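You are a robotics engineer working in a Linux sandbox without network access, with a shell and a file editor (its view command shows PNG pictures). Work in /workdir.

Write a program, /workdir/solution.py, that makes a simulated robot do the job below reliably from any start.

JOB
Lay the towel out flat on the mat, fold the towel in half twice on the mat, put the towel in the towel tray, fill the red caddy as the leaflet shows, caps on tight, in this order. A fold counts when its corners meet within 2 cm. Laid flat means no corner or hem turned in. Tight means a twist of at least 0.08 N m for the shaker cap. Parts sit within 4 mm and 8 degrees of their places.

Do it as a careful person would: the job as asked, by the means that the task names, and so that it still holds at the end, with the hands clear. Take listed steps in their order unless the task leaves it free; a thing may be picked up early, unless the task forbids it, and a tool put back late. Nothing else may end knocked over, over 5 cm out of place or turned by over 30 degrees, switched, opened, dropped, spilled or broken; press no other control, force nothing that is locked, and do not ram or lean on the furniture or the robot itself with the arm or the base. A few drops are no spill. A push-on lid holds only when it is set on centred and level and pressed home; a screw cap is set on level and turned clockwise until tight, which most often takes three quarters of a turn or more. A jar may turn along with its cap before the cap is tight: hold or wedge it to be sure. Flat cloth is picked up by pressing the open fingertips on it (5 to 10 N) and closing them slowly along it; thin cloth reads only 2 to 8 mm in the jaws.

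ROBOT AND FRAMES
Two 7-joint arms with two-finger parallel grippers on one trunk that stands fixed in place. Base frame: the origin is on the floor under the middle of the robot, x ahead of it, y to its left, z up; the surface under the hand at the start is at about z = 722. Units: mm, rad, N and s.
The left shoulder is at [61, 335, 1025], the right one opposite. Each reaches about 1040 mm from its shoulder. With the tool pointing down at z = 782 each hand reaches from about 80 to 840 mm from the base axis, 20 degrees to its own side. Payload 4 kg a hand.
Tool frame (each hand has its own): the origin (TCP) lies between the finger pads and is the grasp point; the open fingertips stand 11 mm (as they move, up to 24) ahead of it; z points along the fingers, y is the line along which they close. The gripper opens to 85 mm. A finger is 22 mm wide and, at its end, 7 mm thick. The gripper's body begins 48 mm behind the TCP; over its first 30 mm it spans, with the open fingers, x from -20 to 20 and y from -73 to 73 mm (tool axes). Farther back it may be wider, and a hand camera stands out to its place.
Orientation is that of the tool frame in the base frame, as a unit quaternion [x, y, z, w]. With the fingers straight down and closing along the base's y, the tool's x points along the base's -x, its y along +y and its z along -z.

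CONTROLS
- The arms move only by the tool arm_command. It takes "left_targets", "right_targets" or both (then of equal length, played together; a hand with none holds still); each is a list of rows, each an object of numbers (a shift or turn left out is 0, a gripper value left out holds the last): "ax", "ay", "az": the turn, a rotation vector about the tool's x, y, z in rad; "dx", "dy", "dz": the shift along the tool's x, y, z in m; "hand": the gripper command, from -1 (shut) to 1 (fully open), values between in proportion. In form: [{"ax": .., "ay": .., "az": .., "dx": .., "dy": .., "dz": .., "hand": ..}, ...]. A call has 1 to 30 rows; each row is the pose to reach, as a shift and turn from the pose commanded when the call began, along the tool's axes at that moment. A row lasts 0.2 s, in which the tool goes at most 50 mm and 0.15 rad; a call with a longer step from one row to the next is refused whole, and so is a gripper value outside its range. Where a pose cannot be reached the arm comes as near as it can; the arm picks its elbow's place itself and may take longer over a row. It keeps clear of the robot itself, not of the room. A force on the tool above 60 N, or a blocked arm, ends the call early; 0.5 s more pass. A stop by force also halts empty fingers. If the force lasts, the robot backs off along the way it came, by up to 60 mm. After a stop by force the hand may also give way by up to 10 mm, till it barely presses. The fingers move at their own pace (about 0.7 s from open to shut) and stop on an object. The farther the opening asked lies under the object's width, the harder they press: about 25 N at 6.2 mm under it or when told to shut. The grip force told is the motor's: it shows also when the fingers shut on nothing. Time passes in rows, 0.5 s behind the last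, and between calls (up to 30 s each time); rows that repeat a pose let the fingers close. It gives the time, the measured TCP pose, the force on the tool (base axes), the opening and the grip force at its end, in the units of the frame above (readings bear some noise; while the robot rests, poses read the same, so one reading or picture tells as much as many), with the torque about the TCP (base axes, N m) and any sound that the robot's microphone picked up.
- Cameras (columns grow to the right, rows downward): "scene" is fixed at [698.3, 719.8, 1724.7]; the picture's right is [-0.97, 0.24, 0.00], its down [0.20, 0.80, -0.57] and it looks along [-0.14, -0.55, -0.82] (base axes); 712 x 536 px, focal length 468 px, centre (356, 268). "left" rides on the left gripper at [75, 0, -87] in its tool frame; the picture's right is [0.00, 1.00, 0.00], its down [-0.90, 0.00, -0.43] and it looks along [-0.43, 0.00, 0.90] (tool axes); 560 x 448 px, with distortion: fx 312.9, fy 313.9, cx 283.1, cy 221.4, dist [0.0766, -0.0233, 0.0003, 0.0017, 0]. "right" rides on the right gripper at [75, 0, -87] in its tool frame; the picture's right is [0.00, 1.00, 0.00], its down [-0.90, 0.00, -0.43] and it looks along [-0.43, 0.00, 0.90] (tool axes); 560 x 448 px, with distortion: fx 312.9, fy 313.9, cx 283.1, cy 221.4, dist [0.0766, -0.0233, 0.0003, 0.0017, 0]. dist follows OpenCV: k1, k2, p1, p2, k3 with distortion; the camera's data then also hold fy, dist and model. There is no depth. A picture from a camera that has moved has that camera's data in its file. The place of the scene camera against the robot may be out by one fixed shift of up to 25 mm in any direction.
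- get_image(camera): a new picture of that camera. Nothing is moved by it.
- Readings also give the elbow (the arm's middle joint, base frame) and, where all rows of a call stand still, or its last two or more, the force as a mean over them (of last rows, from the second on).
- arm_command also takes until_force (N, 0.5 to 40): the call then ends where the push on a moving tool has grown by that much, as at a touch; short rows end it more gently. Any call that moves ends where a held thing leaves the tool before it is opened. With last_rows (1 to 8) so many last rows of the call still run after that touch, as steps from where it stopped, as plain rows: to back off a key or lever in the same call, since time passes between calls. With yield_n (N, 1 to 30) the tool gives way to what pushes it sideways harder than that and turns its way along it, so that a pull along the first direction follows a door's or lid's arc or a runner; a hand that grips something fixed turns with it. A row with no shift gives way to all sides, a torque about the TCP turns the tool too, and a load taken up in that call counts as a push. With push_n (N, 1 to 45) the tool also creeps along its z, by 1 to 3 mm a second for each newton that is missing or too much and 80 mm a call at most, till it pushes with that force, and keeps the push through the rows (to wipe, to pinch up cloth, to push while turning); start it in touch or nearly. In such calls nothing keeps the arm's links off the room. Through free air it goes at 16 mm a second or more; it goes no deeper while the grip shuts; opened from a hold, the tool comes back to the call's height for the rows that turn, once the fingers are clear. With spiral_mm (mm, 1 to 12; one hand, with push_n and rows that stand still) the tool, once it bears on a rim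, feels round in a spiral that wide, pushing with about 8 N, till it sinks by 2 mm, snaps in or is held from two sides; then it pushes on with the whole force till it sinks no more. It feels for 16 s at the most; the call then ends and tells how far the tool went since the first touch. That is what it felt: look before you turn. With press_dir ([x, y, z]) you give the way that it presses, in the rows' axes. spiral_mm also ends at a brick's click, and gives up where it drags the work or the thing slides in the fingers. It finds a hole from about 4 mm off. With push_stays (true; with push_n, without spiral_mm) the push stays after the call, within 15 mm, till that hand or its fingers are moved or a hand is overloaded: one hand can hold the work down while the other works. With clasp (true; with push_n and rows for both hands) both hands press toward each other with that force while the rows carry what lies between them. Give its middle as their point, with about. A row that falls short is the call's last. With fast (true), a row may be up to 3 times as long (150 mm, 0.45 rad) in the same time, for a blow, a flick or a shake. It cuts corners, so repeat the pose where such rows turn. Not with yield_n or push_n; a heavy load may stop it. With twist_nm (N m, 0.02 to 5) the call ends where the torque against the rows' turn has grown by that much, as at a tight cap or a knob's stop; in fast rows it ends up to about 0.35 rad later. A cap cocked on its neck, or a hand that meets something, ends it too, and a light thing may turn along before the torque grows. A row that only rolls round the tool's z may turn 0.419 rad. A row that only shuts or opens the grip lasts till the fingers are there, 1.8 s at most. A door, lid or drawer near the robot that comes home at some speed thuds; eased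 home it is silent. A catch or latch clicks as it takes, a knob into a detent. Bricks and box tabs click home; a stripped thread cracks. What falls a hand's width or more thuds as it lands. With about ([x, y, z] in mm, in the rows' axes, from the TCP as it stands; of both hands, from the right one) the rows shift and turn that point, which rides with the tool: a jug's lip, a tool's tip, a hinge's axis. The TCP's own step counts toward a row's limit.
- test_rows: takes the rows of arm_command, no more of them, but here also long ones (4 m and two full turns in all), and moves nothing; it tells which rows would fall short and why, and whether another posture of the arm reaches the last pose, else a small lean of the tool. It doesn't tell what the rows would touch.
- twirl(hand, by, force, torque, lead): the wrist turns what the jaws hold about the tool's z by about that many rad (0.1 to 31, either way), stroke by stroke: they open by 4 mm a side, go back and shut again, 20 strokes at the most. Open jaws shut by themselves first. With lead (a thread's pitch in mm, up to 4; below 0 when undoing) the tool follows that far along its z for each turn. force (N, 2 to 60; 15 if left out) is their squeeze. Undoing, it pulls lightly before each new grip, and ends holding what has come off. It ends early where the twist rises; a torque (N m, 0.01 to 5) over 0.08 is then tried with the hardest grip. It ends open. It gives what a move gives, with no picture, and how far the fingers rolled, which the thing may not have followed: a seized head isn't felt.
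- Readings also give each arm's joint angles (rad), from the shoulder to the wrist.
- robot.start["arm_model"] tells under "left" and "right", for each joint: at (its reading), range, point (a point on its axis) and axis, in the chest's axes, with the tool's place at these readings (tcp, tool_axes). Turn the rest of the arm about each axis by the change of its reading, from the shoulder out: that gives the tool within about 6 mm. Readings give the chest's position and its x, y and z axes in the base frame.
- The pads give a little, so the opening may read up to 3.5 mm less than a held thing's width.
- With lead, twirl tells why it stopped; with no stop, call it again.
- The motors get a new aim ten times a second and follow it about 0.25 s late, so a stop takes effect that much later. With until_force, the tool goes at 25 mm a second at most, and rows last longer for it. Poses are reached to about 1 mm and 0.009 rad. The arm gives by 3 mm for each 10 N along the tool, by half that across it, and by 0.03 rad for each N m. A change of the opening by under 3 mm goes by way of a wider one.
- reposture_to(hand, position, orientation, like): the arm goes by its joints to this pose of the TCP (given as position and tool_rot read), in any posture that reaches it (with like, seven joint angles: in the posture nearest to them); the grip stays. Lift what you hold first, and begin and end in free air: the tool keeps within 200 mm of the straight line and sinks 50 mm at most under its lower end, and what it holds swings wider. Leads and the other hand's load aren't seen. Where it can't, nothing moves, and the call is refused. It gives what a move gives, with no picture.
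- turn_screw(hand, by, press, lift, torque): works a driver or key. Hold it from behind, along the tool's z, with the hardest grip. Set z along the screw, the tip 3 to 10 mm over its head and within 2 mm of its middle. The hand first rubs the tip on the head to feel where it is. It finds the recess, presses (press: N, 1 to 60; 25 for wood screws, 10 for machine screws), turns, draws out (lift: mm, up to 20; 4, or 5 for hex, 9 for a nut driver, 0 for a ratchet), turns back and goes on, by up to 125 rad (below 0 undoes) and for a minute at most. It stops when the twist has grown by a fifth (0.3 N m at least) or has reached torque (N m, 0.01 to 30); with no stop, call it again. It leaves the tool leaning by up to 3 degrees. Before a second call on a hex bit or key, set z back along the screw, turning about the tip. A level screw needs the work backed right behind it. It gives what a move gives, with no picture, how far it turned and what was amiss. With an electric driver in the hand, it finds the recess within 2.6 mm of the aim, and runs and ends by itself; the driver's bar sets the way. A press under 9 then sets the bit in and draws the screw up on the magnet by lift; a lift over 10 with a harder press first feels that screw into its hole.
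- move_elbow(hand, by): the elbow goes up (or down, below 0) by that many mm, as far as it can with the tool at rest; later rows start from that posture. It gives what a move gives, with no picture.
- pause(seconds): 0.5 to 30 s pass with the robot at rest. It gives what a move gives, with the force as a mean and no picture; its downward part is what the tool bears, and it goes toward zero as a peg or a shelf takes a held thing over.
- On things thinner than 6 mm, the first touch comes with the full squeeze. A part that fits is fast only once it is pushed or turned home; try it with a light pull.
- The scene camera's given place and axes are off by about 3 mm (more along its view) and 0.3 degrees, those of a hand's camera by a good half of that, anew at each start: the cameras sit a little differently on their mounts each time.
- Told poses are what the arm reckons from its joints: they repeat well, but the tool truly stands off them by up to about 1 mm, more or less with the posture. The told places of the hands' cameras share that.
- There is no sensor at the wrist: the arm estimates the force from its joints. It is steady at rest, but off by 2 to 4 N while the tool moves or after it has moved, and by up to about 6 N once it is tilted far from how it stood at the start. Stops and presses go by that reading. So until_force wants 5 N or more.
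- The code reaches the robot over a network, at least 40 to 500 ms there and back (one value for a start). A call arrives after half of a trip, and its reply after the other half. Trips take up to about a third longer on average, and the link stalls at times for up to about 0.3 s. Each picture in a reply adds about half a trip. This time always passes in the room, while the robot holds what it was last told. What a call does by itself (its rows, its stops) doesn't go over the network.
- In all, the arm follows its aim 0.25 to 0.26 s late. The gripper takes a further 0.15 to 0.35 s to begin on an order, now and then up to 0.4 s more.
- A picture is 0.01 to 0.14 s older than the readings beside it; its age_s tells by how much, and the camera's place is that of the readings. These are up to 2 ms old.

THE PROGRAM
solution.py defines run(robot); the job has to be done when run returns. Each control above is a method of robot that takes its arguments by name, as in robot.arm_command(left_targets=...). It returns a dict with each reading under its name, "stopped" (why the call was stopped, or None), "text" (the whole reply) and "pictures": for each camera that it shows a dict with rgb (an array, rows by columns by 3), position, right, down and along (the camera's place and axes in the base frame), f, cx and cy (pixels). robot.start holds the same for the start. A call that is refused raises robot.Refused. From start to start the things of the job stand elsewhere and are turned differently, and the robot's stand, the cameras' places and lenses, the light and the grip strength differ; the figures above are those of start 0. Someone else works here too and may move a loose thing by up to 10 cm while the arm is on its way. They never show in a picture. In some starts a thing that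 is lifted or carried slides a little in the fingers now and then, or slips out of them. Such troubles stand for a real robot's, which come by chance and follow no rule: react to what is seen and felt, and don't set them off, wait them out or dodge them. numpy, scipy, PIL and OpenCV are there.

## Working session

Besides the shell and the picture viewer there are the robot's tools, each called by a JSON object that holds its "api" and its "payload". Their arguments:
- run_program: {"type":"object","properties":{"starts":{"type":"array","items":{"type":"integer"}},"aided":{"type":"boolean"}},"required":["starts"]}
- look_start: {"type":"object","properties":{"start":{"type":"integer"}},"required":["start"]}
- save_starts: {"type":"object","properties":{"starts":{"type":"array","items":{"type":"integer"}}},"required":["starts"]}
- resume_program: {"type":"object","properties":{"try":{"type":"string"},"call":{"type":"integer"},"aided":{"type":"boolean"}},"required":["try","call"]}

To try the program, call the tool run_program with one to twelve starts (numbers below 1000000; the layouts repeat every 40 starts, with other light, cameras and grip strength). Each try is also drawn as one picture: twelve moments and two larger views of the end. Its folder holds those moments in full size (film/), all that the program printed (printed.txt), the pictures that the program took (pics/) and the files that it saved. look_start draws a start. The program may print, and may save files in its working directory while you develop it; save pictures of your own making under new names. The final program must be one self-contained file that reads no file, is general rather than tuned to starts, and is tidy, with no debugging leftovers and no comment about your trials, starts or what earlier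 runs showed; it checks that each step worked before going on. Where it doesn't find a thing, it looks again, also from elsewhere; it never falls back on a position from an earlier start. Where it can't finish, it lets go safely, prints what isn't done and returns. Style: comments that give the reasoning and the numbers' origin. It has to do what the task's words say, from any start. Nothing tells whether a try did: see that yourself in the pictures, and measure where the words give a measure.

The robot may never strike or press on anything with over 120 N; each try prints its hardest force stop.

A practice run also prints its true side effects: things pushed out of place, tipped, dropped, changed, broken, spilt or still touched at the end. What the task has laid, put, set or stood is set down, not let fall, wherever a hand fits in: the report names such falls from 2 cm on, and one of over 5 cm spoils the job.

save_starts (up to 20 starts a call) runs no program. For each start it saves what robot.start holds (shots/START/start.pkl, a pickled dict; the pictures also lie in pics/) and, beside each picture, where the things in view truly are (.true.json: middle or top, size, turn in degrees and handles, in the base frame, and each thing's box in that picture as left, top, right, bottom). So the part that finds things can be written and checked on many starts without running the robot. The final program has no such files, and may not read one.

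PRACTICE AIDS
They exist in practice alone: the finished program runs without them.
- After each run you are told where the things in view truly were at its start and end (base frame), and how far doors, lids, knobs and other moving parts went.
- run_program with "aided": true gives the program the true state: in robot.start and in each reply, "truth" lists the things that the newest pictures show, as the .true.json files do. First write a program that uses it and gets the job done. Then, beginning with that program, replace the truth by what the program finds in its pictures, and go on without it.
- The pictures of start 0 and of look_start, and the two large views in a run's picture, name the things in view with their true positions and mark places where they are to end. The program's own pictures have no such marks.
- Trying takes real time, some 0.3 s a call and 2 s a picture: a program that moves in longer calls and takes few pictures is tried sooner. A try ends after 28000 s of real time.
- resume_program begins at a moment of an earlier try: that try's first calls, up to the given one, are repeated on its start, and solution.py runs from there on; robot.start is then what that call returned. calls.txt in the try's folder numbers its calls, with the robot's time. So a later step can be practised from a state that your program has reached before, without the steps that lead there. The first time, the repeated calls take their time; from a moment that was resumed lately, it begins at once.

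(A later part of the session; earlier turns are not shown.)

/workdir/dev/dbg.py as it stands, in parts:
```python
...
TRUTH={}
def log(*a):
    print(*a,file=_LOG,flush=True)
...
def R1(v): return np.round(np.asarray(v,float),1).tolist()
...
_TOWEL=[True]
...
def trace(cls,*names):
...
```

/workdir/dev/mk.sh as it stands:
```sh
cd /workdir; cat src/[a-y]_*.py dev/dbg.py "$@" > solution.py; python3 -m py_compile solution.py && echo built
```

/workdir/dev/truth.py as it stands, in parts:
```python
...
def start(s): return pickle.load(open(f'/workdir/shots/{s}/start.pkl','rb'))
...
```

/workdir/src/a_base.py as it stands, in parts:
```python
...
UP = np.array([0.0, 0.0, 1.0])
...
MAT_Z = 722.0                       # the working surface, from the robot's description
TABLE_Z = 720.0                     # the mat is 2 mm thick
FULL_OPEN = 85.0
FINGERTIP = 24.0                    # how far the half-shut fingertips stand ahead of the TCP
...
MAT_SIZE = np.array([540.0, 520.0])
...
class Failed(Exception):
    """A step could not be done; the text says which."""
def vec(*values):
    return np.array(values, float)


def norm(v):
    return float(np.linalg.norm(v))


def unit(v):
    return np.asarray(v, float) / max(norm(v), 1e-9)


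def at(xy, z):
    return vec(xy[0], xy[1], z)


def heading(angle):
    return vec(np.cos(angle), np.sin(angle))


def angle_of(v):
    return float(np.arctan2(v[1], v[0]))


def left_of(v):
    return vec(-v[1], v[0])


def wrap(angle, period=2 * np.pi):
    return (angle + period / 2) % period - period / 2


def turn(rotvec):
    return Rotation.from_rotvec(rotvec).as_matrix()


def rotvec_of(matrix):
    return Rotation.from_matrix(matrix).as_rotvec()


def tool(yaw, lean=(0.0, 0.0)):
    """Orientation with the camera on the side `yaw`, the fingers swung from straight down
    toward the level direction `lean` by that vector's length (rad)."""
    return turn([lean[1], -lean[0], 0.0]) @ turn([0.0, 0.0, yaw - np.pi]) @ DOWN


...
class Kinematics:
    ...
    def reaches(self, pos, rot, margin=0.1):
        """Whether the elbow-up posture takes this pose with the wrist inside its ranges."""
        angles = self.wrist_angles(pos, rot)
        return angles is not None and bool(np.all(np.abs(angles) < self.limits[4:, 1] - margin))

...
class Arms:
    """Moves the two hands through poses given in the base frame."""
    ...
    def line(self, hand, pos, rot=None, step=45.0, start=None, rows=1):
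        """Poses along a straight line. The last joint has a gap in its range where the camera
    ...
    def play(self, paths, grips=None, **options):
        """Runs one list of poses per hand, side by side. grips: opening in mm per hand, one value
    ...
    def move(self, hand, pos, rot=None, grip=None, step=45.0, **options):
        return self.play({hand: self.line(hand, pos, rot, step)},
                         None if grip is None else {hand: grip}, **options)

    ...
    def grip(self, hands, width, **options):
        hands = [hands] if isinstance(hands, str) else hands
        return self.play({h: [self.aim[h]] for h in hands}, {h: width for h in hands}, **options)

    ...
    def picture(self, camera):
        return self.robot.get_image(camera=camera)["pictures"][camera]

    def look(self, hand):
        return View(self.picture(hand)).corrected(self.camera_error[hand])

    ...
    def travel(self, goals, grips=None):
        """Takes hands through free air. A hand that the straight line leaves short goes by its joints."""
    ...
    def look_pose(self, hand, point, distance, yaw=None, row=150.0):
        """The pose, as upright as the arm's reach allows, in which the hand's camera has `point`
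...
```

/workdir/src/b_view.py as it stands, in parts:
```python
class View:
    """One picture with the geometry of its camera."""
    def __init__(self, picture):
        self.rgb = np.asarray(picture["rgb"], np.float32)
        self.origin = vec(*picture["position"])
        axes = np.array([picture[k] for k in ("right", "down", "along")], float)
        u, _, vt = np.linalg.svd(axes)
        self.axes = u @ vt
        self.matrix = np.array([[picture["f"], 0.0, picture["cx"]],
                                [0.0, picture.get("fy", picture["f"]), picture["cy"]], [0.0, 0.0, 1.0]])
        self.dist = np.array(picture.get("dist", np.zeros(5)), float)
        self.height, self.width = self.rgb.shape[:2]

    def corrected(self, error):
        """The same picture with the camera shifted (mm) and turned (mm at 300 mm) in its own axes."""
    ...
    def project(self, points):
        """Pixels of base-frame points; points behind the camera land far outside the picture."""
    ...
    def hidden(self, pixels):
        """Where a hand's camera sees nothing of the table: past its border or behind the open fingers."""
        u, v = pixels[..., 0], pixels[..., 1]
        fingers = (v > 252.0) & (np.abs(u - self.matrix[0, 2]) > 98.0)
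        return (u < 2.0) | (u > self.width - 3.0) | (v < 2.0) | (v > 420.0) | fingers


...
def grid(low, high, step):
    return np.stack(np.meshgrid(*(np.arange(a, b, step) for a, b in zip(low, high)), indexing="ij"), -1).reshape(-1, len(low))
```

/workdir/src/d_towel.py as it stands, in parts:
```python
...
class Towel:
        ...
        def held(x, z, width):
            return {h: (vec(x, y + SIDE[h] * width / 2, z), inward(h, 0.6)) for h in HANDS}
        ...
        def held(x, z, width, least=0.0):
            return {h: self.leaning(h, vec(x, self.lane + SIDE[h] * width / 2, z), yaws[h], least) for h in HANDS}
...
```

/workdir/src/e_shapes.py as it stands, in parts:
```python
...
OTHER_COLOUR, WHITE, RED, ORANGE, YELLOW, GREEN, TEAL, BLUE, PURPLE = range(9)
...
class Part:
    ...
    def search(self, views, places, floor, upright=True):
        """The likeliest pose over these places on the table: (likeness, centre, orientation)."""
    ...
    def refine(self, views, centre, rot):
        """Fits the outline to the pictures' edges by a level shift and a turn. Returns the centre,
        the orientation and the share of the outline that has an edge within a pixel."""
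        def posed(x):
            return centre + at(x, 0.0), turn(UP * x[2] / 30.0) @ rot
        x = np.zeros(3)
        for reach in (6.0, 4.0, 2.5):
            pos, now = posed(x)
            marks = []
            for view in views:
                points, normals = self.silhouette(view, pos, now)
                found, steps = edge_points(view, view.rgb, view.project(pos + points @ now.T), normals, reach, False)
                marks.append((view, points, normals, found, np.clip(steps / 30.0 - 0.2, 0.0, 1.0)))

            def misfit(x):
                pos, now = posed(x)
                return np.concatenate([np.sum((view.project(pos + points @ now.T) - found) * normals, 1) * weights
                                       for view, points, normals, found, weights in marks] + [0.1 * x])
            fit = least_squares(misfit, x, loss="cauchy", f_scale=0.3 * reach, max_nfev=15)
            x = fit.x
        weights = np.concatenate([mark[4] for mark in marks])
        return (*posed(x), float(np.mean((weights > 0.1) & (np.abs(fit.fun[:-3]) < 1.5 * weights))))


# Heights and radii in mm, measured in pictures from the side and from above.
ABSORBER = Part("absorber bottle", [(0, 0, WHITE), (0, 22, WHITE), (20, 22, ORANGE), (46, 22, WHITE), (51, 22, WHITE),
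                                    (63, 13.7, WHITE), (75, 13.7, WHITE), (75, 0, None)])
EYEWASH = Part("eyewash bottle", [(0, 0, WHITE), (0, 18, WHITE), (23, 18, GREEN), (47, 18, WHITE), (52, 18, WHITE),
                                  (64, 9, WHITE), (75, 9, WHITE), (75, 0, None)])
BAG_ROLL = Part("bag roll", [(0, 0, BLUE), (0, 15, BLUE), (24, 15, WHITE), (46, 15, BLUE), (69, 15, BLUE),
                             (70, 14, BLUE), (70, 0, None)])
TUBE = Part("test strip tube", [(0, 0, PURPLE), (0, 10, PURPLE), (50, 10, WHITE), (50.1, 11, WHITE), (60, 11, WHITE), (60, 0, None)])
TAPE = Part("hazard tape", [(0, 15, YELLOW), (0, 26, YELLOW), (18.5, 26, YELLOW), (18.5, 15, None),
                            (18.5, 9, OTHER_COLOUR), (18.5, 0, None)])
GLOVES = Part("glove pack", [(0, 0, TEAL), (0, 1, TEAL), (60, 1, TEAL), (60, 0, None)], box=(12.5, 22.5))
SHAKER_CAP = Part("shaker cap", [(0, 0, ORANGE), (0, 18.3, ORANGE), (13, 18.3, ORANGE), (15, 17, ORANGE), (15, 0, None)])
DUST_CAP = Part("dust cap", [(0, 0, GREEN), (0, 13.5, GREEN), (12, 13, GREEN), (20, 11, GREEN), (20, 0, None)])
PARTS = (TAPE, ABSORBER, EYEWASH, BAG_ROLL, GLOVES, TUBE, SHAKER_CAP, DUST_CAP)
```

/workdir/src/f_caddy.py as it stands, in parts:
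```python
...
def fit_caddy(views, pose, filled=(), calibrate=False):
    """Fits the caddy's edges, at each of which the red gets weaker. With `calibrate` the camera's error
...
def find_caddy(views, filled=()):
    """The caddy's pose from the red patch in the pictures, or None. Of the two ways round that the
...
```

View /workdir/dev/a.png

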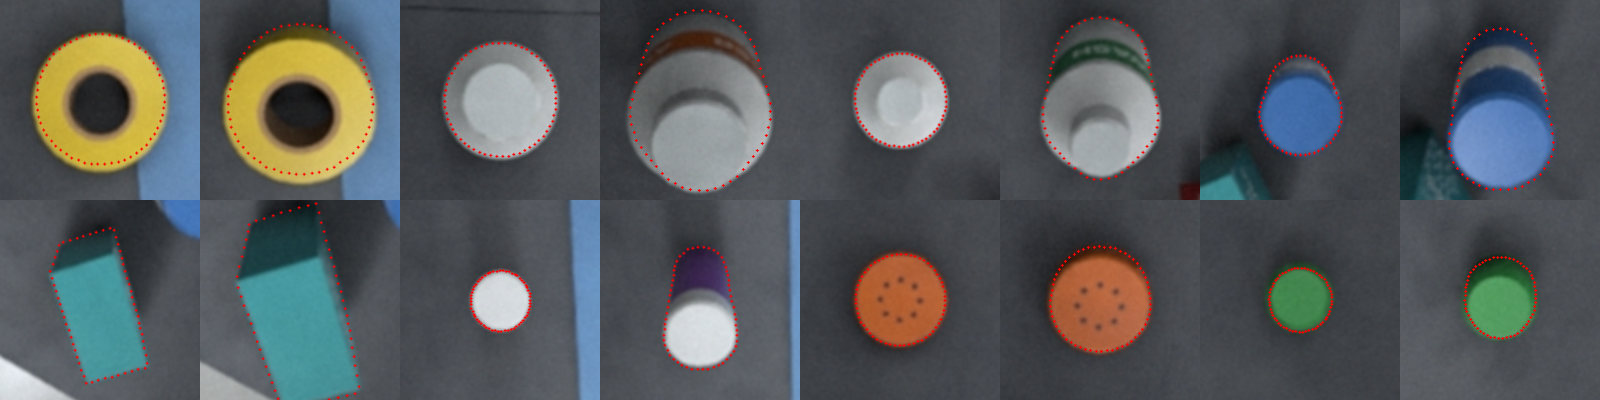

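```bash
cd /workdir && python3 - <<'E'
s=open('src/e_shapes.py').read()
s=s.replace("(0, 26, YELLOW), (18.5, 26, YELLOW), (18.5, 15, None),\n                            (18.5, 9, OTHER_COLOUR), (18.5, 0, None)]","(0, 27, YELLOW), (18, 27, YELLOW), (18, 15, None),\n                            (18, 9, OTHER_COLOUR), (18, 0, None)]")
s=s.replace("(46, 22, WHITE), (51, 22, WHITE)","(47, 22, WHITE), (53, 22, WHITE)").replace("(47, 18, WHITE), (52, 18, WHITE)","(47, 18, WHITE), (53, 18, WHITE)")
s=s.replace("""        x = np.zeros(3)
        for reach in (6.0""","""        x = np.zeros(4)     # the last lets the outline swell, so that blur doesn't pull it to one side
        for reach in (6.0""")
s=s.replace("""np.concatenate([np.sum((view.project(pos + points @ now.T) - found) * normals, 1) * weights
                                       for view, points, normals, found, weights in marks] + [0.1 * x])""","""np.concatenate([(np.sum((view.project(pos + points @ now.T) - found) * normals, 1) + x[3]) * weights
                                       for view, points, normals, found, weights in marks] + [x * (0.1, 0.1, 0.1, 1.0)])""")
s=s.replace("fit.fun[:-3]","fit.fun[:-4]")
s=s.replace("(50, 10, WHITE), (50.1, 11, WHITE), (60, 11, WHITE), (60, 0, None)])","(50, 10, WHITE), (50, 11, WHITE),\n                                (59, 11, WHITE), (60, 10, WHITE), (60, 0, None)])")
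open('src/e_shapes.py','w').write(s)
s=open('src/b_view.py').read()
s=s.replace("""        self.height, self.width = self.rgb.shape[:2]
""","""        self.height, self.width = self.rgb.shape[:2]
        self.last_row = 420.0       # below this the gripper, or what it holds, is in the way
""").replace("(v > 420.0)","(v > self.last_row)")
open('src/b_view.py','w').write(s)
E
cat > src/g_kit.py <<'E'


# How far above its foot each part is gripped: as high as its straight wall allows, so that the
# fingers stay above the pocket.
GRIP_HEIGHT = {TAPE: 0.0, ABSORBER: 41.0, EYEWASH: 41.0, BAG_ROLL: 50.0, GLOVES: 44.0, TUBE: 46.0,
               SHAKER_CAP: 0.0, DUST_CAP: 0.0}
PAD = 11.0              # the grip point lies this far behind the fingertips
CARRY_Z = TABLE_Z + 112.0   # a carried part's lowest point clears the capped bottles by 2 cm
ROOM = 7.0              # the open fingers stand this far off each side of a part


class Lost(Exception):
    """The part isn't where it was taken to be; it has to be looked for again."""


def tips_ahead(opening):
    """The fingers swing on 57 mm links, so their tips come forward as they close."""
    return FINGERTIP - 13.0 * (opening / FULL_OPEN) ** 2.6


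def hand_clearance(pos, rot, opening, points):
    """The least distance from the points to the hand, taken as boxes round the fingertips, the
    fingers, the body and the camera."""
    local = (points - pos) @ rot
    boxes = (((-11.0, -opening / 2 - 9.0, -12.0), (11.0, opening / 2 + 9.0, tips_ahead(opening))),
             ((-20.0, -opening / 2 - 30.0, -48.0), (20.0, opening / 2 + 30.0, -12.0)),
             ((-36.0, -73.0, -200.0), (36.0, 73.0, -48.0)), ((30.0, -35.0, -125.0), (100.0, 35.0, -65.0)))
    return min(np.linalg.norm(np.maximum(np.maximum(low - local, local - high), 0.0), axis=1).min() for low, high in boxes)


class Kit:
    """Finds the parts and fills the caddy. All of it lies on the left, so the left hand works alone."""

    def __init__(self, arms, mat):
        self.arms, self.mat, self.kin = arms, mat, arms.kin["left"]
        self.caddy = None
        self.loose = {}         # part: (centre, orientation)
        self.filled = []
        self.held = None        # the held part's centre and orientation in the tool frame
        self.low, self.high = mat + (-290.0, -MAT_SIZE[1] / 2), mat + (320.0, 620.0)

    # Looking.

    def past_mat(self, xy):
        """How far a place lies outside the mat; below 0 inside."""
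        return np.max(np.abs(xy[..., :2] - self.mat) - MAT_SIZE / 2, axis=-1)

    def floor(self, xy):
        return MAT_Z if self.past_mat(xy) < 0.0 else TABLE_Z

    def scan(self, rows=(440.0, 130.0)):
        """Pictures all over the left of the table; finds the caddy and every part not yet in it."""
        arms, views = self.arms, []
        spots = [(x, y) for k, y in enumerate(rows) for x in (-170.0, 20.0, 200.0)[::(-1) ** k]]
        for spot in spots:
            arms.travel({"left": arms.look_pose("left", at(self.mat + spot, MAT_Z), 450.0)}, {"left": FULL_OPEN})
            views.append(arms.look("left"))
        self.caddy = find_caddy(views, self.filled) or self.caddy
        self.loose = self.find_parts(views, [p for p in PARTS if p not in self.filled], grid(self.low, self.high, 5.0))

    def find_parts(self, views, wanted, places):
        """The surest finds come first and claim their ground, since a bottle's label alone looks like a cap."""
        found = {}
        taken = [(self.seat(p)[0], p.radius) for p in self.filled]
        for upright, least in ((True, 0.55), (False, 0.5), (True, 0.3)):
            while True:
                free = places
                for centre, radius in taken:
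                    free = free[np.linalg.norm(free - centre[:2], axis=1) > radius + 8.0]
                finds = sorted(((*p.search(views, free, TABLE_Z + 1.0, upright), p) for p in wanted if p not in found),
                               key=lambda find: -find[0])
                finds = [find for find in finds if find[0] > least]
                clash = False
                for _, centre, rot, part in finds:
                    if any(norm((centre - c)[:2]) < r + 7.0 for c, r in taken):
                        clash = True
                    else:
                        found[part] = (centre, rot)
                        taken.append((centre, part.radius))
                if not clash:
                    break
        return found

    def overhead(self, point, distance, rot, rows=(90.0, 200.0)):
        """The TCP's place from which the camera, at this orientation of the tool, sees a point as
        nearly from above as these picture rows allow."""
        place, axes, focal, middle = self.arms.mount["left"]
        down = axes @ rot.T @ -UP
        row = np.clip(middle + focal * down[1] / max(down[2], 0.1), *rows)
        return point - rot @ (place + unit(axes[2] + axes[1] * (row - middle) / focal) * distance)

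    def calibrate(self):
        """The camera sits 1 to 4 mm off its told place, which is more than the pockets forgive."""
        arms, views = self.arms, []
        middle = self.caddy[0] + UP * CADDY_TOP
        for side, distance, row in ((-1.45, 270.0, 130.0), (0.0, 190.0, 130.0), (0.0, 290.0, 210.0), (1.45, 270.0, 130.0)):
            rot = tool(angle_of(middle - self.kin.shoulder) + side)
            pos = self.overhead(middle, distance, rot, (row, row))
            if self.kin.reaches(pos, rot):
                arms.travel({"left": (pos, rot)}, {"left": FULL_OPEN})
                views.append(View(arms.picture("left")))
        pose = find_caddy(views[:1], self.filled) or self.caddy
        pose, share, error = fit_caddy(views, pose, self.filled, calibrate=True)
        if share < 0.75 or len(views) < 3:
            return False
        self.caddy, arms.camera_error["left"] = pose, error
        return True

    def look_at_caddy(self, rot):
        """Fits the caddy anew, also with a part in the hand. Returns how far it has moved."""
        arms, before = self.arms, self.caddy
        for distance in (290.0, 430.0):
            pos = self.overhead(before[0] + UP * CADDY_TOP, distance, rot, (100.0, 110.0))
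            arms.travel({"left": (pos, rot) if self.kin.reaches(pos, rot) else arms.look_pose("left", before[0], distance, row=100.0)})
            view = arms.look("left")
            view.last_row = 195.0 if self.held else view.last_row
            pose, share, _ = fit_caddy([view], before, self.filled)
            pose = pose if share > 0.6 else find_caddy([view], self.filled)
            if pose:
                self.caddy = pose
                return norm(pose[0] - before[0]) + 100.0 * norm(rotvec_of(pose[1] @ before[1].T))
        raise Lost("the caddy isn't where it was")

    def seat(self, part):
        """Centre and orientation of a part in its place in the caddy."""
        pos, rot = self.caddy
        if part in BOTTLE_OF:       # the cap's top is 2 mm thick
            local = at(PLACES[BOTTLE_OF[part]], CADDY_FLOOR + BOTTLE_OF[part].height + 2.0 - part.height / 2)
        else:
            local = at(PLACES[part], CADDY_FLOOR + part.height / 2)
        return pos + rot @ local, rot

    # Planning.

    def obstacles(self, but=()):
        """Points on the caddy and the parts."""
        poses = {**self.loose, **{p: self.seat(p) for p in self.filled}}
        clouds = [centre + part.vertices @ rot.T for part, (centre, rot) in poses.items() if part not in but]
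        clouds += [centre + part.points[::2] @ rot.T for part, (centre, rot) in poses.items() if part not in but]
        tops = [np.c_[g, np.full(len(g), z)] for low, high, z in BLOCKS for g in [grid(low, np.add(high, 0.1), 6.0)]]
        return np.vstack(clouds + [self.caddy[0] + np.vstack(tops) @ self.caddy[1].T])

    def holds_of(self, part, centre, rot, leans, points):
        """The ways to hold a part that rests at this pose, as (cost, lean, TCP, orientation). The fingers
        close level and across the part, and may lean about that line."""
        upright = rot[2, 2] > 0.7
        if not upright:
            yaws = angle_of(rot[:, 2]) + vec(0.0, np.pi)
        elif part.box:
            yaws = angle_of(rot[:, 1]) + vec(0.0, np.pi)
        else:
            yaws = np.arange(24) * np.pi / 12 + angle_of(self.caddy[1][:, 0])
        floor = centre[2] + (part.vertices @ rot[2]).min()
        holds = []
        for lean, yaw in itertools.product(leans, yaws):
            now = tool(yaw, heading(yaw) * lean)
            width = np.ptp(part.vertices @ rot.T @ now[:, 1])
            point = centre + rot[:, 2] * (max(GRIP_HEIGHT[part], 0.0 if upright else part.height / 2) - part.height / 2)
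            # The lower corner of a fingertip, 22 mm wide, stays 2.5 mm above the table.
            point[2] = max(point[2], floor + 2.5 + PAD * np.cos(lean) + 11.0 * abs(np.sin(lean)))
            pos = point - now[:, 2] * (tips_ahead(width) - PAD)
            if self.kin.reaches(pos, now, 0.15) and self.kin.reaches(pos + UP * 115.0, now, 0.15):
                gap = hand_clearance(pos, now, width + 2 * ROOM, points)
                aside = abs(wrap(yaw - angle_of(centre - self.kin.shoulder)))
                if gap > 1.0 and aside < 2.4:
                    holds.append((3.0 * abs(lean) + 0.2 * aside ** 2 + 0.25 * max(14.0 - gap, 0.0), lean, pos, now))
        return sorted(holds, key=lambda hold: hold[0])

    def plan(self, part, goal, leans):
        """The best pair of a hold where the part is and one at the goal that are the same hold of the
        part: (TCP, orientation) of the first and the orientation of the second. None if there is none."""
        centre, rot = self.loose[part]
        points = self.obstacles([part, BOTTLE_OF.get(part)] if goal[0][2] > TABLE_Z + 60.0 else [part])
        pairs = []
        for cost, lean, pos, now in self.holds_of(part, centre, rot, leans, self.obstacles([part])):
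            if rot[2, 2] < 0.7:     # standing it up swings the hand by a right angle
                lean += np.sign(now[:, 0] @ at(rot[:, 2], 0.0)) * np.pi / 2
            if -0.61 < lean < 1.2 and all(abs(lean - pair[1]) > 0.01 for pair in pairs):
                pairs.append((cost, lean, pos, now))
        pairs = [(cost + end[0], pos, now, end[3]) for cost, lean, pos, now in pairs
                 for end in self.holds_of(part, *goal, [lean], points)[:1]]
        return min(pairs, key=lambda pair: pair[0])[1:] if pairs else None

    def free_spots(self, part, least_y):
        """Places on level ground with room for the fingers all round, the handiest first."""
        spots = grid((self.low[0] + 55.0, least_y), self.high - 80.0, 15.0)
        spots = spots[np.abs(self.past_mat(spots)) > part.radius + 14.0]
        points = np.vstack([self.obstacles([part])[::3, :2], self.avoid])
        gaps = np.array([np.linalg.norm(points - spot, axis=1).min() for spot in spots]) - part.radius
        reach = np.linalg.norm(spots - self.kin.shoulder[:2], axis=1)
        cost = 6.0 * np.maximum(75.0 - gaps, 0.0) + np.abs(reach - 560.0) + 0.3 * np.linalg.norm(spots - self.loose[part][0][:2], axis=1)
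        return [spots[i] for i in np.argsort(cost) if gaps[i] > 25.0][:12]

    avoid = np.zeros((0, 2))

    # Handling.

    def sight(self, part, rot, distance):
        """Looks at a loose part from above and notes its pose. Returns how far it has moved."""
        arms, (centre, turned) = self.arms, self.loose[part]
        pos = self.overhead(centre, distance, rot)
        arms.travel({"left": (pos, rot) if self.kin.reaches(pos, rot) else arms.look_pose("left", centre, distance)}, {"left": FULL_OPEN})
        view = arms.look("left")
        likeness, found, now = part.search([view], grid(centre[:2] - 16.0, centre[:2] + 16.1, 4.0), self.floor(centre), turned[2, 2] > 0.7)
        if likeness < 0.25:
            found, now = centre, turned
        found, now, share = part.refine([view], found, now)
        if share < 0.55:
            raise Lost("the %s isn't where it was" % part.name)
        self.loose[part] = (found, now)
        return norm(found - centre)

    def pick(self, part, goal, leans):
        """Takes a part so that it can be put at the goal. Returns the tool's orientation there."""
        arms = self.arms
        plan = self.plan(part, goal, leans)
        if plan:
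            self.sight(part, plan[1], 220.0)
            plan = self.plan(part, goal, leans)
        if not plan:
            return None
        pos, rot, end = plan
        centre, turned = self.loose[part]
        width = np.ptp(part.vertices @ turned.T @ rot[:, 1])
        above = pos + UP * max(centre[2] + (part.vertices @ turned[2]).max() + 45.0 - pos[2], 60.0)
        arms.travel({"left": (at(pos, max(above[2], TABLE_Z + 125.0)), rot)})
        # Someone may have moved it meanwhile.
        if part.likeness([arms.look("left")], centre[None], turned)[0] < 0.2:
            raise Lost("the %s has moved" % part.name)
        arms.move("left", above, grip=width + 2 * ROOM)
        if not arms.move("left", pos, step=6.0, until_force=9.0):
            arms.move("left", above + UP * 30.0)
            raise Lost("the fingers met something beside the %s" % part.name)
        arms.grip("left", 0.0)
        if not -5.0 < arms.width("left") - width < 2.5:
            self.let_go(width)
            raise Lost("the fingers missed the %s" % part.name)
        pos, rot = arms.pose("left")
        # The closing fingers have pushed it to their middle.
        self.held = (rot.T @ (centre - pos) * (1.0, 0.0, 1.0), width)
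        del self.loose[part]
        self.carry(part, at(pos, pos[2] + CARRY_Z - TABLE_Z), rot)
        return end

    def carry(self, part, pos, rot):
        self.arms.travel({"left": (pos, rot)})
        if self.arms.width("left") < self.held[1] - 6.0:
            self.held = None
            raise Lost("the %s slipped out of the fingers" % part.name)

    def let_go(self, width):
        arms = self.arms
        arms.grip("left", width + 9.0)
        arms.move("left", at(arms.aim["left"][0], max(arms.aim["left"][0][2] + 45.0, TABLE_Z + 125.0)))
        self.held = None

    def lower(self, part, centre, rot, clear):
        """Brings the held part over `centre` and lowers it till it bears. Returns how far above
        that place it stopped."""
        arms = self.arms
        pos = centre - rot @ self.held[0]
        self.carry(part, at(pos, max(pos[2] + CARRY_Z - centre[2] + part.height / 2, pos[2] + clear)), rot)
        self.carry(part, pos + UP * clear, rot)
        arms.move("left", pos - UP * 5.0, step=2.5, until_force=6.0)
        return arms.pos("left")[2] - pos[2]

    def set_aside(self, part, least_y):
        """Stands a part upright on a free spot."""
        for spot in self.free_spots(part, least_y):
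            yaw = angle_of(spot - self.kin.shoulder[:2]) + np.pi / 2
            goal = (at(spot, self.floor(spot) + part.height / 2), turn(UP * yaw))
            rot = self.pick(part, goal, np.arange(-0.4, 1.11, 0.1))
            if rot is not None:
                self.lower(part, goal[0], rot, 14.0)
                self.let_go(self.held[1])
                self.loose[part] = goal
                return
        raise Failed("the hand can't take the %s where it is" % part.name)

    def fetch(self, part, leans):
        """Takes a part for its place. One that lies, leans on the mat's edge or is too far for that
        hold is first stood on a better spot."""
        for _ in range(3):
            centre, rot = self.loose[part]
            if rot[2, 2] > 0.7 and abs(self.past_mat(centre)) > part.radius + 5.0:
                end = self.pick(part, self.seat(part), leans)
                if end is not None:
                    return end
            self.set_aside(part, self.mat[1] - 60.0)
        raise Failed("the hand can't bring the %s to its place" % part.name)

    def insert(self, part):
        arms = self.arms
        rot = self.fetch(part, np.arange(-0.4, 0.41, 0.1))
        self.look_at_caddy(rot)
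        depth = 28.0 if part is TAPE else 20.0
        high = self.lower(part, self.seat(part)[0], rot, depth + 10.0)
        if high > 3.0:
            arms.play({"left": [arms.aim["left"]] * 3}, push_n=12.0, spiral_mm=4.0, press_dir=(rot.T @ -UP).tolist())
            high = arms.pos("left")[2] - (self.seat(part)[0] - rot @ self.held[0])[2]
        self.let_go(self.held[1])
        self.filled.append(part)
        return high
E
cat > dev/kdbg.py <<'E'
import json,traceback
_TOWEL[0]=False
trace(Kit,'sight','calibrate','look_at_caddy','lower','set_aside','insert')
def true_local(name):
    c=TRUTH['spill kit caddy']; t=TRUTH[name]; u=heading(np.radians(c['yaw'])); d=vec(*t['centre'][:2])-c['centre'][:2]
    return R1([d@u,d@left_of(u),t['foot_top_z'][0]-c['centre'][2]+16,t['tilt'],t['yaw']])
def start_kit(robot):
    A=Arms(robot)
    for t in robot.start.get('truth') or []: TRUTH[t['name']]=t
    K=Kit(A,vec(*TRUTH['mat']['top'][:2]))
    A.travel({'right':(vec(430,-430,1080),tool(0.0))})
    return A,K
def scan(K):
    K.scan(); log('R scan',{p.name[:5]:(round(norm(c[:2]-TRUTH[p.name]['centre'][:2])) if p.name in TRUTH else -1,round(r[2,2])) for p,(c,r) in K.loose.items()})
def run(robot):
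    try: body(robot)
    except Exception: log('R EXC',traceback.format_exc()[-500:])
E
cat > dev/f2.py <<'E'
def body(robot):
    A,K=start_kit(robot); scan(K); log('R cal',K.calibrate(),R1(A.camera_error['left']))
    for part in PARTS[:6]:
        for k in range(3):
            try:
                if part not in K.loose: log('R missing',part.name); break
                h=K.insert(part); A.picture('left'); log('R in',part.name[:6],round(h,1),true_local(part.name)); break
            except Lost as e: log('R lost',e); scan(K)
            except Failed as e: log('R failed',e); break
    A.travel({'left':A.look_pose('left',K.caddy[0],400)}); A.picture('left')
E
bash dev/mk.sh dev/kdbg.py dev/f2.py
```

```text
built
```

{"api": "run_program", "payload": {"starts": [40,41,53,94,65,72], "aided": true}}

```text
start 40: the program ran to its end; ended at 246 s after 163 calls; force stops 0; side effects: none; picture: runs/020_start40/film.png
truly, at the start (base frame, mm): towel middle [850.0, 152.0, 740.0], its own corners [[795.0, 213.0, 723.0], [898.0, 227.0, 723.0], [889.0, 139.0, 754.0], [771.0, 48.0, 723.0]], 30% lying open; mat top [650.0, 5.0, 722.0], turned -90.0 degrees; tray top [560.0, -390.0, 724.0], turned -90.0 degrees; spill kit caddy middle [448.0, 384.0, 736.0], turned -92.0 degrees; absorber bottle middle [869.0, 449.0, 757.0], turned 42.0 degrees; eyewash bottle middle [611.0, 376.0, 757.0], turned 120.0 degrees; bag roll middle [719.0, 213.0, 757.0], turned 67.0 degrees; test strip tube middle [697.0, 548.0, 750.0], turned -3.0 degrees; hazard tape middle [697.0, 366.0, 729.0], turned 6.0 degrees; glove pack middle [549.0, 237.0, 752.0], turned -119.0 degrees; shaker cap middle [634.0, 449.0, 727.0], turned -110.0 degrees; dust cap middle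 [640.0, 544.0, 730.0], turned 150.0 degrees; towel tray middle [560.0, -390.0, 735.0], turned -90.0 degrees
truly, at the end (base frame, mm): towel middle [850.0, 152.0, 740.0], its own corners [[795.0, 213.0, 723.0], [898.0, 227.0, 723.0], [889.0, 139.0, 754.0], [771.0, 48.0, 723.0]], 30% lying open; mat top [650.0, 5.0, 722.0], turned -90.0 degrees; tray top [560.0, -390.0, 724.0], turned -90.0 degrees; spill kit caddy middle [443.0, 390.0, 736.0], turned -94.0 degrees; absorber bottle middle [474.0, 441.0, 762.0], turned 54.0 degrees; eyewash bottle middle [471.0, 377.0, 762.0], turned 180.0 degrees; bag roll middle [465.0, 326.0, 760.0], turned 142.0 degrees; test strip tube middle [411.0, 327.0, 755.0], turned -32.0 degrees; hazard tape middle [419.0, 452.0, 734.0], turned 19.0 degrees; glove pack middle [414.0, 379.0, 755.0], turned -93.0 degrees; shaker cap middle [634.0, 449.0, 727.0], turned -110.0 degrees; dust cap middle [640.0, 544.0, 730.0], turned 150.0 degrees; towel tray middle [560.0, -390.0, 735.0], turned -90.0 degrees

start 41: the program ran to its end; ended at 150 s after 104 calls; force stops 0; side effects: none; picture: runs/020_start41/film.png
truly, at the start (base frame, mm): towel middle [773.0, 80.0, 743.0], its own corners [[738.0, 155.0, 725.0], [832.0, 109.0, 728.0], [798.0, 44.0, 767.0], [674.0, -12.0, 723.0]], 27% lying open; mat top [650.0, 5.0, 722.0], turned -90.0 degrees; tray top [560.0, -390.0, 724.0], turned -90.0 degrees; spill kit caddy middle [492.0, 299.0, 738.0], turned -126.0 degrees; absorber bottle middle [862.0, 295.0, 757.0], turned 87.0 degrees; eyewash bottle middle [719.0, 444.0, 757.0], turned -5.0 degrees; bag roll middle [774.0, 395.0, 755.0], turned -167.0 degrees; test strip tube middle [630.0, 402.0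, 750.0], turned -101.0 degrees; hazard tape middle [661.0, 311.0, 729.0], turned 166.0 degrees; glove pack middle [814.0, 521.0, 750.0], turned 11.0 degrees; shaker cap middle [546.0, 494.0, 727.0], turned 113.0 degrees; dust cap middle [628.0, 224.0, 732.0], turned 76.0 degrees; towel tray middle [560.0, -390.0, 735.0], turned -90.0 degrees
truly, at the end (base frame, mm): towel middle [773.0, 80.0, 743.0], its own corners [[738.0, 155.0, 725.0], [832.0, 109.0, 728.0], [798.0, 44.0, 767.0], [674.0, -12.0, 723.0]], 27% lying open; mat top [650.0, 5.0, 722.0], turned -90.0 degrees; tray top [560.0, -390.0, 724.0], turned -90.0 degrees; spill kit caddy middle [490.0, 300.0, 738.0], turned -125.0 degrees; absorber bottle middle [543.0, 328.0, 764.0], turned 102.0 degrees; eyewash bottle middle [506.0, 275.0, 764.0], turned 31.0 degrees; bag roll middle [476.0, 233.0, 762.0], turned -145.0 degrees; test strip tube middle [429.0, 263.0, 757.0], turned -116.0 degrees; hazard tape middle [500.0, 365.0, 735.0], turned 135.0 degrees; glove pack middle [814.0, 521.0, 750.0], turned 11.0 degrees; shaker cap middle [546.0, 494.0, 727.0], turned 113.0 degrees; dust cap middle [628.0, 224.0, 732.0], turned 76.0 degrees; towel tray middle [560.0, -390.0, 735.0], turned -90.0 degrees

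start 53: the program ran to its end; ended at 225 s after 118 calls; force stops 0; side effects: none; picture: runs/020_start53/film.png
truly, at the start (base frame, mm): towel middle [655.0, 200.0, 741.0], its own corners [[585.0, 240.0, 723.0], [690.0, 276.0, 726.0], [715.0, 212.0, 743.0], [595.0, 60.0, 723.0]], 29% lying open; mat top [500.0, 5.0, 722.0], turned -90.0 degrees; tray top [410.0, -390.0, 724.0], turned -90.0 degrees; spill kit caddy middle [309.0, 363.0, 736.0], turned -87.0 degrees; absorber bottle middle [726.0, 312.0, 757.0], turned 139.0 degrees; eyewash bottle middle [643.0, 549.0, 757.0], turned 50.0 degrees; bag roll middle [485.0, 322.0, 755.0], turned -156.0 degrees; test strip tube middle [615.0, 465.0, 750.0], turned 8.0 degrees; hazard tape middle [621.0, 346.0, 729.0], turned 171.0 degrees; glove pack middle [443.0, 182.0, 752.0], turned 169.0 degrees; shaker cap middle [497.0, 487.0, 727.0], turned -117.0 degrees; dust cap middle [470.0, 405.0, 730.0], turned -107.0 degrees; towel tray middle [410.0, -390.0, 735.0], turned -90.0 degrees; leaflet middle [746.0, -420.0, 804.0], turned -91.0 degrees
truly, at the end (base frame, mm): towel middle [655.0, 200.0, 741.0], its own corners [[585.0, 240.0, 723.0], [691.0, 277.0, 726.0], [715.0, 212.0, 743.0], [595.0, 60.0, 723.0]], 29% lying open; mat top [500.0, 5.0, 722.0], turned -90.0 degrees; tray top [410.0, -390.0, 724.0], turned -90.0 degrees; spill kit caddy middle [309.0, 363.0, 736.0], turned -87.0 degrees; absorber bottle middle [334.0, 417.0, 762.0], turned 155.0 degrees; eyewash bottle middle [337.0, 354.0, 762.0], turned 96.0 degrees; bag roll middle [341.0, 302.0, 760.0], turned 144.0 degrees; test strip tube middle [286.0, 295.0, 755.0], turned -37.0 degrees; hazard tape middle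 [278.0, 421.0, 734.0], turned 170.0 degrees; glove pack middle [282.0, 348.0, 755.0], turned -86.0 degrees; shaker cap middle [497.0, 487.0, 727.0], turned -117.0 degrees; dust cap middle [470.0, 405.0, 730.0], turned -107.0 degrees; towel tray middle [410.0, -390.0, 735.0], turned -90.0 degrees; leaflet middle [746.0, -420.0, 804.0], turned -91.0 degrees

start 94: the program ran to its end; ended at 249 s after 135 calls; force stops 0; side effects: none; picture: runs/020_start94/film.png
truly, at the start (base frame, mm): towel middle [747.0, 207.0, 740.0], its own corners [[707.0, 252.0, 723.0], [811.0, 253.0, 731.0], [778.0, 194.0, 752.0], [642.0, 101.0, 723.0]], 27% lying open; mat top [600.0, 105.0, 722.0], turned -90.0 degrees; tray top [510.0, -290.0, 724.0], turned -90.0 degrees; spill kit caddy middle [508.0, 307.0, 738.0], turned -141.0 degrees; absorber bottle middle [627.0, 465.0, 757.0], turned 61.0 degrees; eyewash bottle middle [379.0, 590.0, 757.0], turned -78.0 degrees; bag roll middle [663.0, 271.0, 757.0], turned 88.0 degrees; test strip tube middle [369.0, 405.0, 750.0], turned 119.0 degrees; hazard tape middle [855.0, 511.0, 729.0], turned 47.0 degrees; glove pack middle [807.0, 383.0, 751.0], turned 74.0 degrees; shaker cap middle [686.0, 383.0, 727.0], turned -13.0 degrees; dust cap middle [678.0, 568.0, 730.0], turned 23.0 degrees; towel tray middle [510.0, -290.0, 735.0], turned -90.0 degrees
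truly, at the end (base frame, mm): towel middle [747.0, 207.0, 740.0], its own corners [[707.0, 252.0, 723.0], [811.0, 253.0, 731.0], [778.0, 194.0, 752.0], [642.0, 101.0, 723.0]], 27% lying open; mat top [600.0, 105.0, 722.0], turned -90.0 degrees; tray top [510.0, -290.0, 724.0], turned -90.0 degrees; spill kit caddy middle [506.0, 312.0, 738.0], turned -146.0 degrees; absorber bottle middle [574.0, 322.0, 764.0], turned 104.0 degrees; eyewash bottle middle [511.0, 280.0, 764.0], turned -109.0 degrees; bag roll middle [468.0, 252.0, 762.0], turned 108.0 degrees; test strip tube middle [436.0, 297.0, 757.0], turned 74.0 degrees; hazard tape middle [539.0, 369.0, 736.0], turned -1.0 degrees; glove pack middle [478.0, 327.0, 757.0], turned 35.0 degrees; shaker cap middle [686.0, 383.0, 727.0], turned -13.0 degrees; dust cap middle [678.0, 568.0, 730.0], turned 23.0 degrees; towel tray middle [510.0, -290.0, 735.0], turned -90.0 degrees; lockout padlock middle [440.0, -643.0, 755.0], turned -8.0 degrees; pocket lamp middle [523.0, -658.0, 753.0], turned -90.0 degrees

start 65: the program ran to its end; ended at 260 s after 151 calls; force stops 0; side effects: none; picture: runs/020_start65/film.png
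truly, at the start (base frame, mm): towel middle [661.0, 81.0, 741.0], its own corners [[633.0, 163.0, 726.0], [719.0, 104.0, 723.0], [773.0, 0.0, 723.0], [561.0, 1.0, 723.0]], 31% lying open; mat top [500.0, 5.0, 722.0], turned -90.0 degrees; tray top [410.0, -390.0, 724.0], turned -90.0 degrees; spill kit caddy middle [383.0, 272.0, 738.0], turned 107.0 degrees; absorber bottle middle [779.0, 361.0, 757.0], turned 99.0 degrees; eyewash bottle middle [459.0, 419.0, 757.0], turned -31.0 degrees; bag roll middle [324.0, 459.0, 755.0], turned 87.0 degrees; test strip tube middle [526.0, 299.0, 750.0], turned 159.0 degrees; hazard tape middle [654.0, 278.0, 731.0], turned 41.0 degrees; glove pack middle [266.0, 464.0, 750.0], turned 139.0 degrees; shaker cap middle [632.0, 391.0, 727.0], turned -176.0 degrees; dust cap middle [640.0, 507.0, 730.0], turned 12.0 degrees; towel tray middle [410.0, -390.0, 735.0], turned -90.0 degrees
truly, at the end (base frame, mm): towel middle [661.0, 81.0, 741.0], its own corners [[633.0, 163.0, 726.0], [719.0, 104.0, 723.0], [773.0, 0.0, 723.0], [561.0, 1.0, 723.0]], 31% lying open; mat top [500.0, 5.0, 722.0], turned -90.0 degrees; tray top [410.0, -390.0, 724.0], turned -90.0 degrees; spill kit caddy middle [381.0, 278.0, 738.0], turned 105.0 degrees; absorber bottle middle [367.0, 221.0, 765.0], turned 84.0 degrees; eyewash bottle middle [351.0, 284.0, 764.0], turned -91.0 degrees; bag roll middle [338.0, 334.0, 761.0], turned 27.0 degrees; test strip tube middle [392.0, 349.0, 756.0], turned 159.0 degrees; hazard tape middle [424.0, 228.0, 737.0], turned 38.0 degrees; glove pack middle [405.0, 299.0, 756.0], turned 106.0 degrees; shaker cap middle [632.0, 391.0, 727.0], turned -176.0 degrees; dust cap middle [640.0, 507.0, 730.0],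 turned 12.0 degrees; towel tray middle [410.0, -390.0, 735.0], turned -90.0 degrees

start 72: the program ran to its end; ended at 211 s after 135 calls; force stops 0; side effects: none; picture: runs/020_start72/film.png
truly, at the start (base frame, mm): towel middle [856.0, 262.0, 741.0], its own corners [[813.0, 313.0, 723.0], [917.0, 324.0, 723.0], [889.0, 218.0, 759.0], [730.0, 188.0, 723.0]], 29% lying open; mat top [650.0, 105.0, 722.0], turned -90.0 degrees; tray top [560.0, -290.0, 724.0], turned -90.0 degrees; spill kit caddy middle [458.0, 593.0, 736.0], turned -79.0 degrees; absorber bottle middle [689.0, 655.0, 757.0], turned 165.0 degrees; eyewash bottle middle [644.0, 386.0, 757.0], turned 165.0 degrees; bag roll middle [672.0, 552.0, 755.0], turned -104.0 degrees; test strip tube middle [491.0, 385.0, 750.0], turned 87.0 degrees; hazard tape middle [779.0, 336.0, 731.0], turned -10.0 degrees; glove pack middle [429.0, 436.0, 750.0], turned -140.0 degrees; shaker cap middle [546.0, 347.0, 729.0], turned 37.0 degrees; dust cap middle [678.0, 440.0, 730.0], turned -178.0 degrees
truly, at the end (base frame, mm): towel middle [856.0, 262.0, 741.0], its own corners [[813.0, 313.0, 723.0], [917.0, 324.0, 723.0], [889.0, 218.0, 759.0], [730.0, 188.0, 723.0]], 29% lying open; mat top [650.0, 105.0, 722.0], turned -90.0 degrees; tray top [560.0, -290.0, 724.0], turned -90.0 degrees; spill kit caddy middle [453.0, 590.0, 736.0], turned -81.0 degrees; absorber bottle middle [473.0, 647.0, 762.0], turned 179.0 degrees; eyewash bottle middle [482.0, 584.0, 762.0], turned -137.0 degrees; bag roll middle [491.0, 532.0, 760.0], turned -58.0 degrees; test strip tube middle [437.0, 521.0, 755.0], turned 117.0 degrees; hazard tape middle [416.0, 644.0, 734.0], turned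 20.0 degrees; glove pack middle [427.0, 572.0, 755.0], turned -78.0 degrees; shaker cap middle [546.0, 347.0, 729.0], turned 37.0 degrees; dust cap middle [678.0, 440.0, 730.0], turned -178.0 degrees; towel tray middle [560.0, -290.0, 735.0], turned -90.0 degrees; lockout padlock middle [490.0, -643.0, 755.0], turned -8.0 degrees; pocket lamp middle [573.0, -658.0, 753.0], turned -90.0 degrees
```

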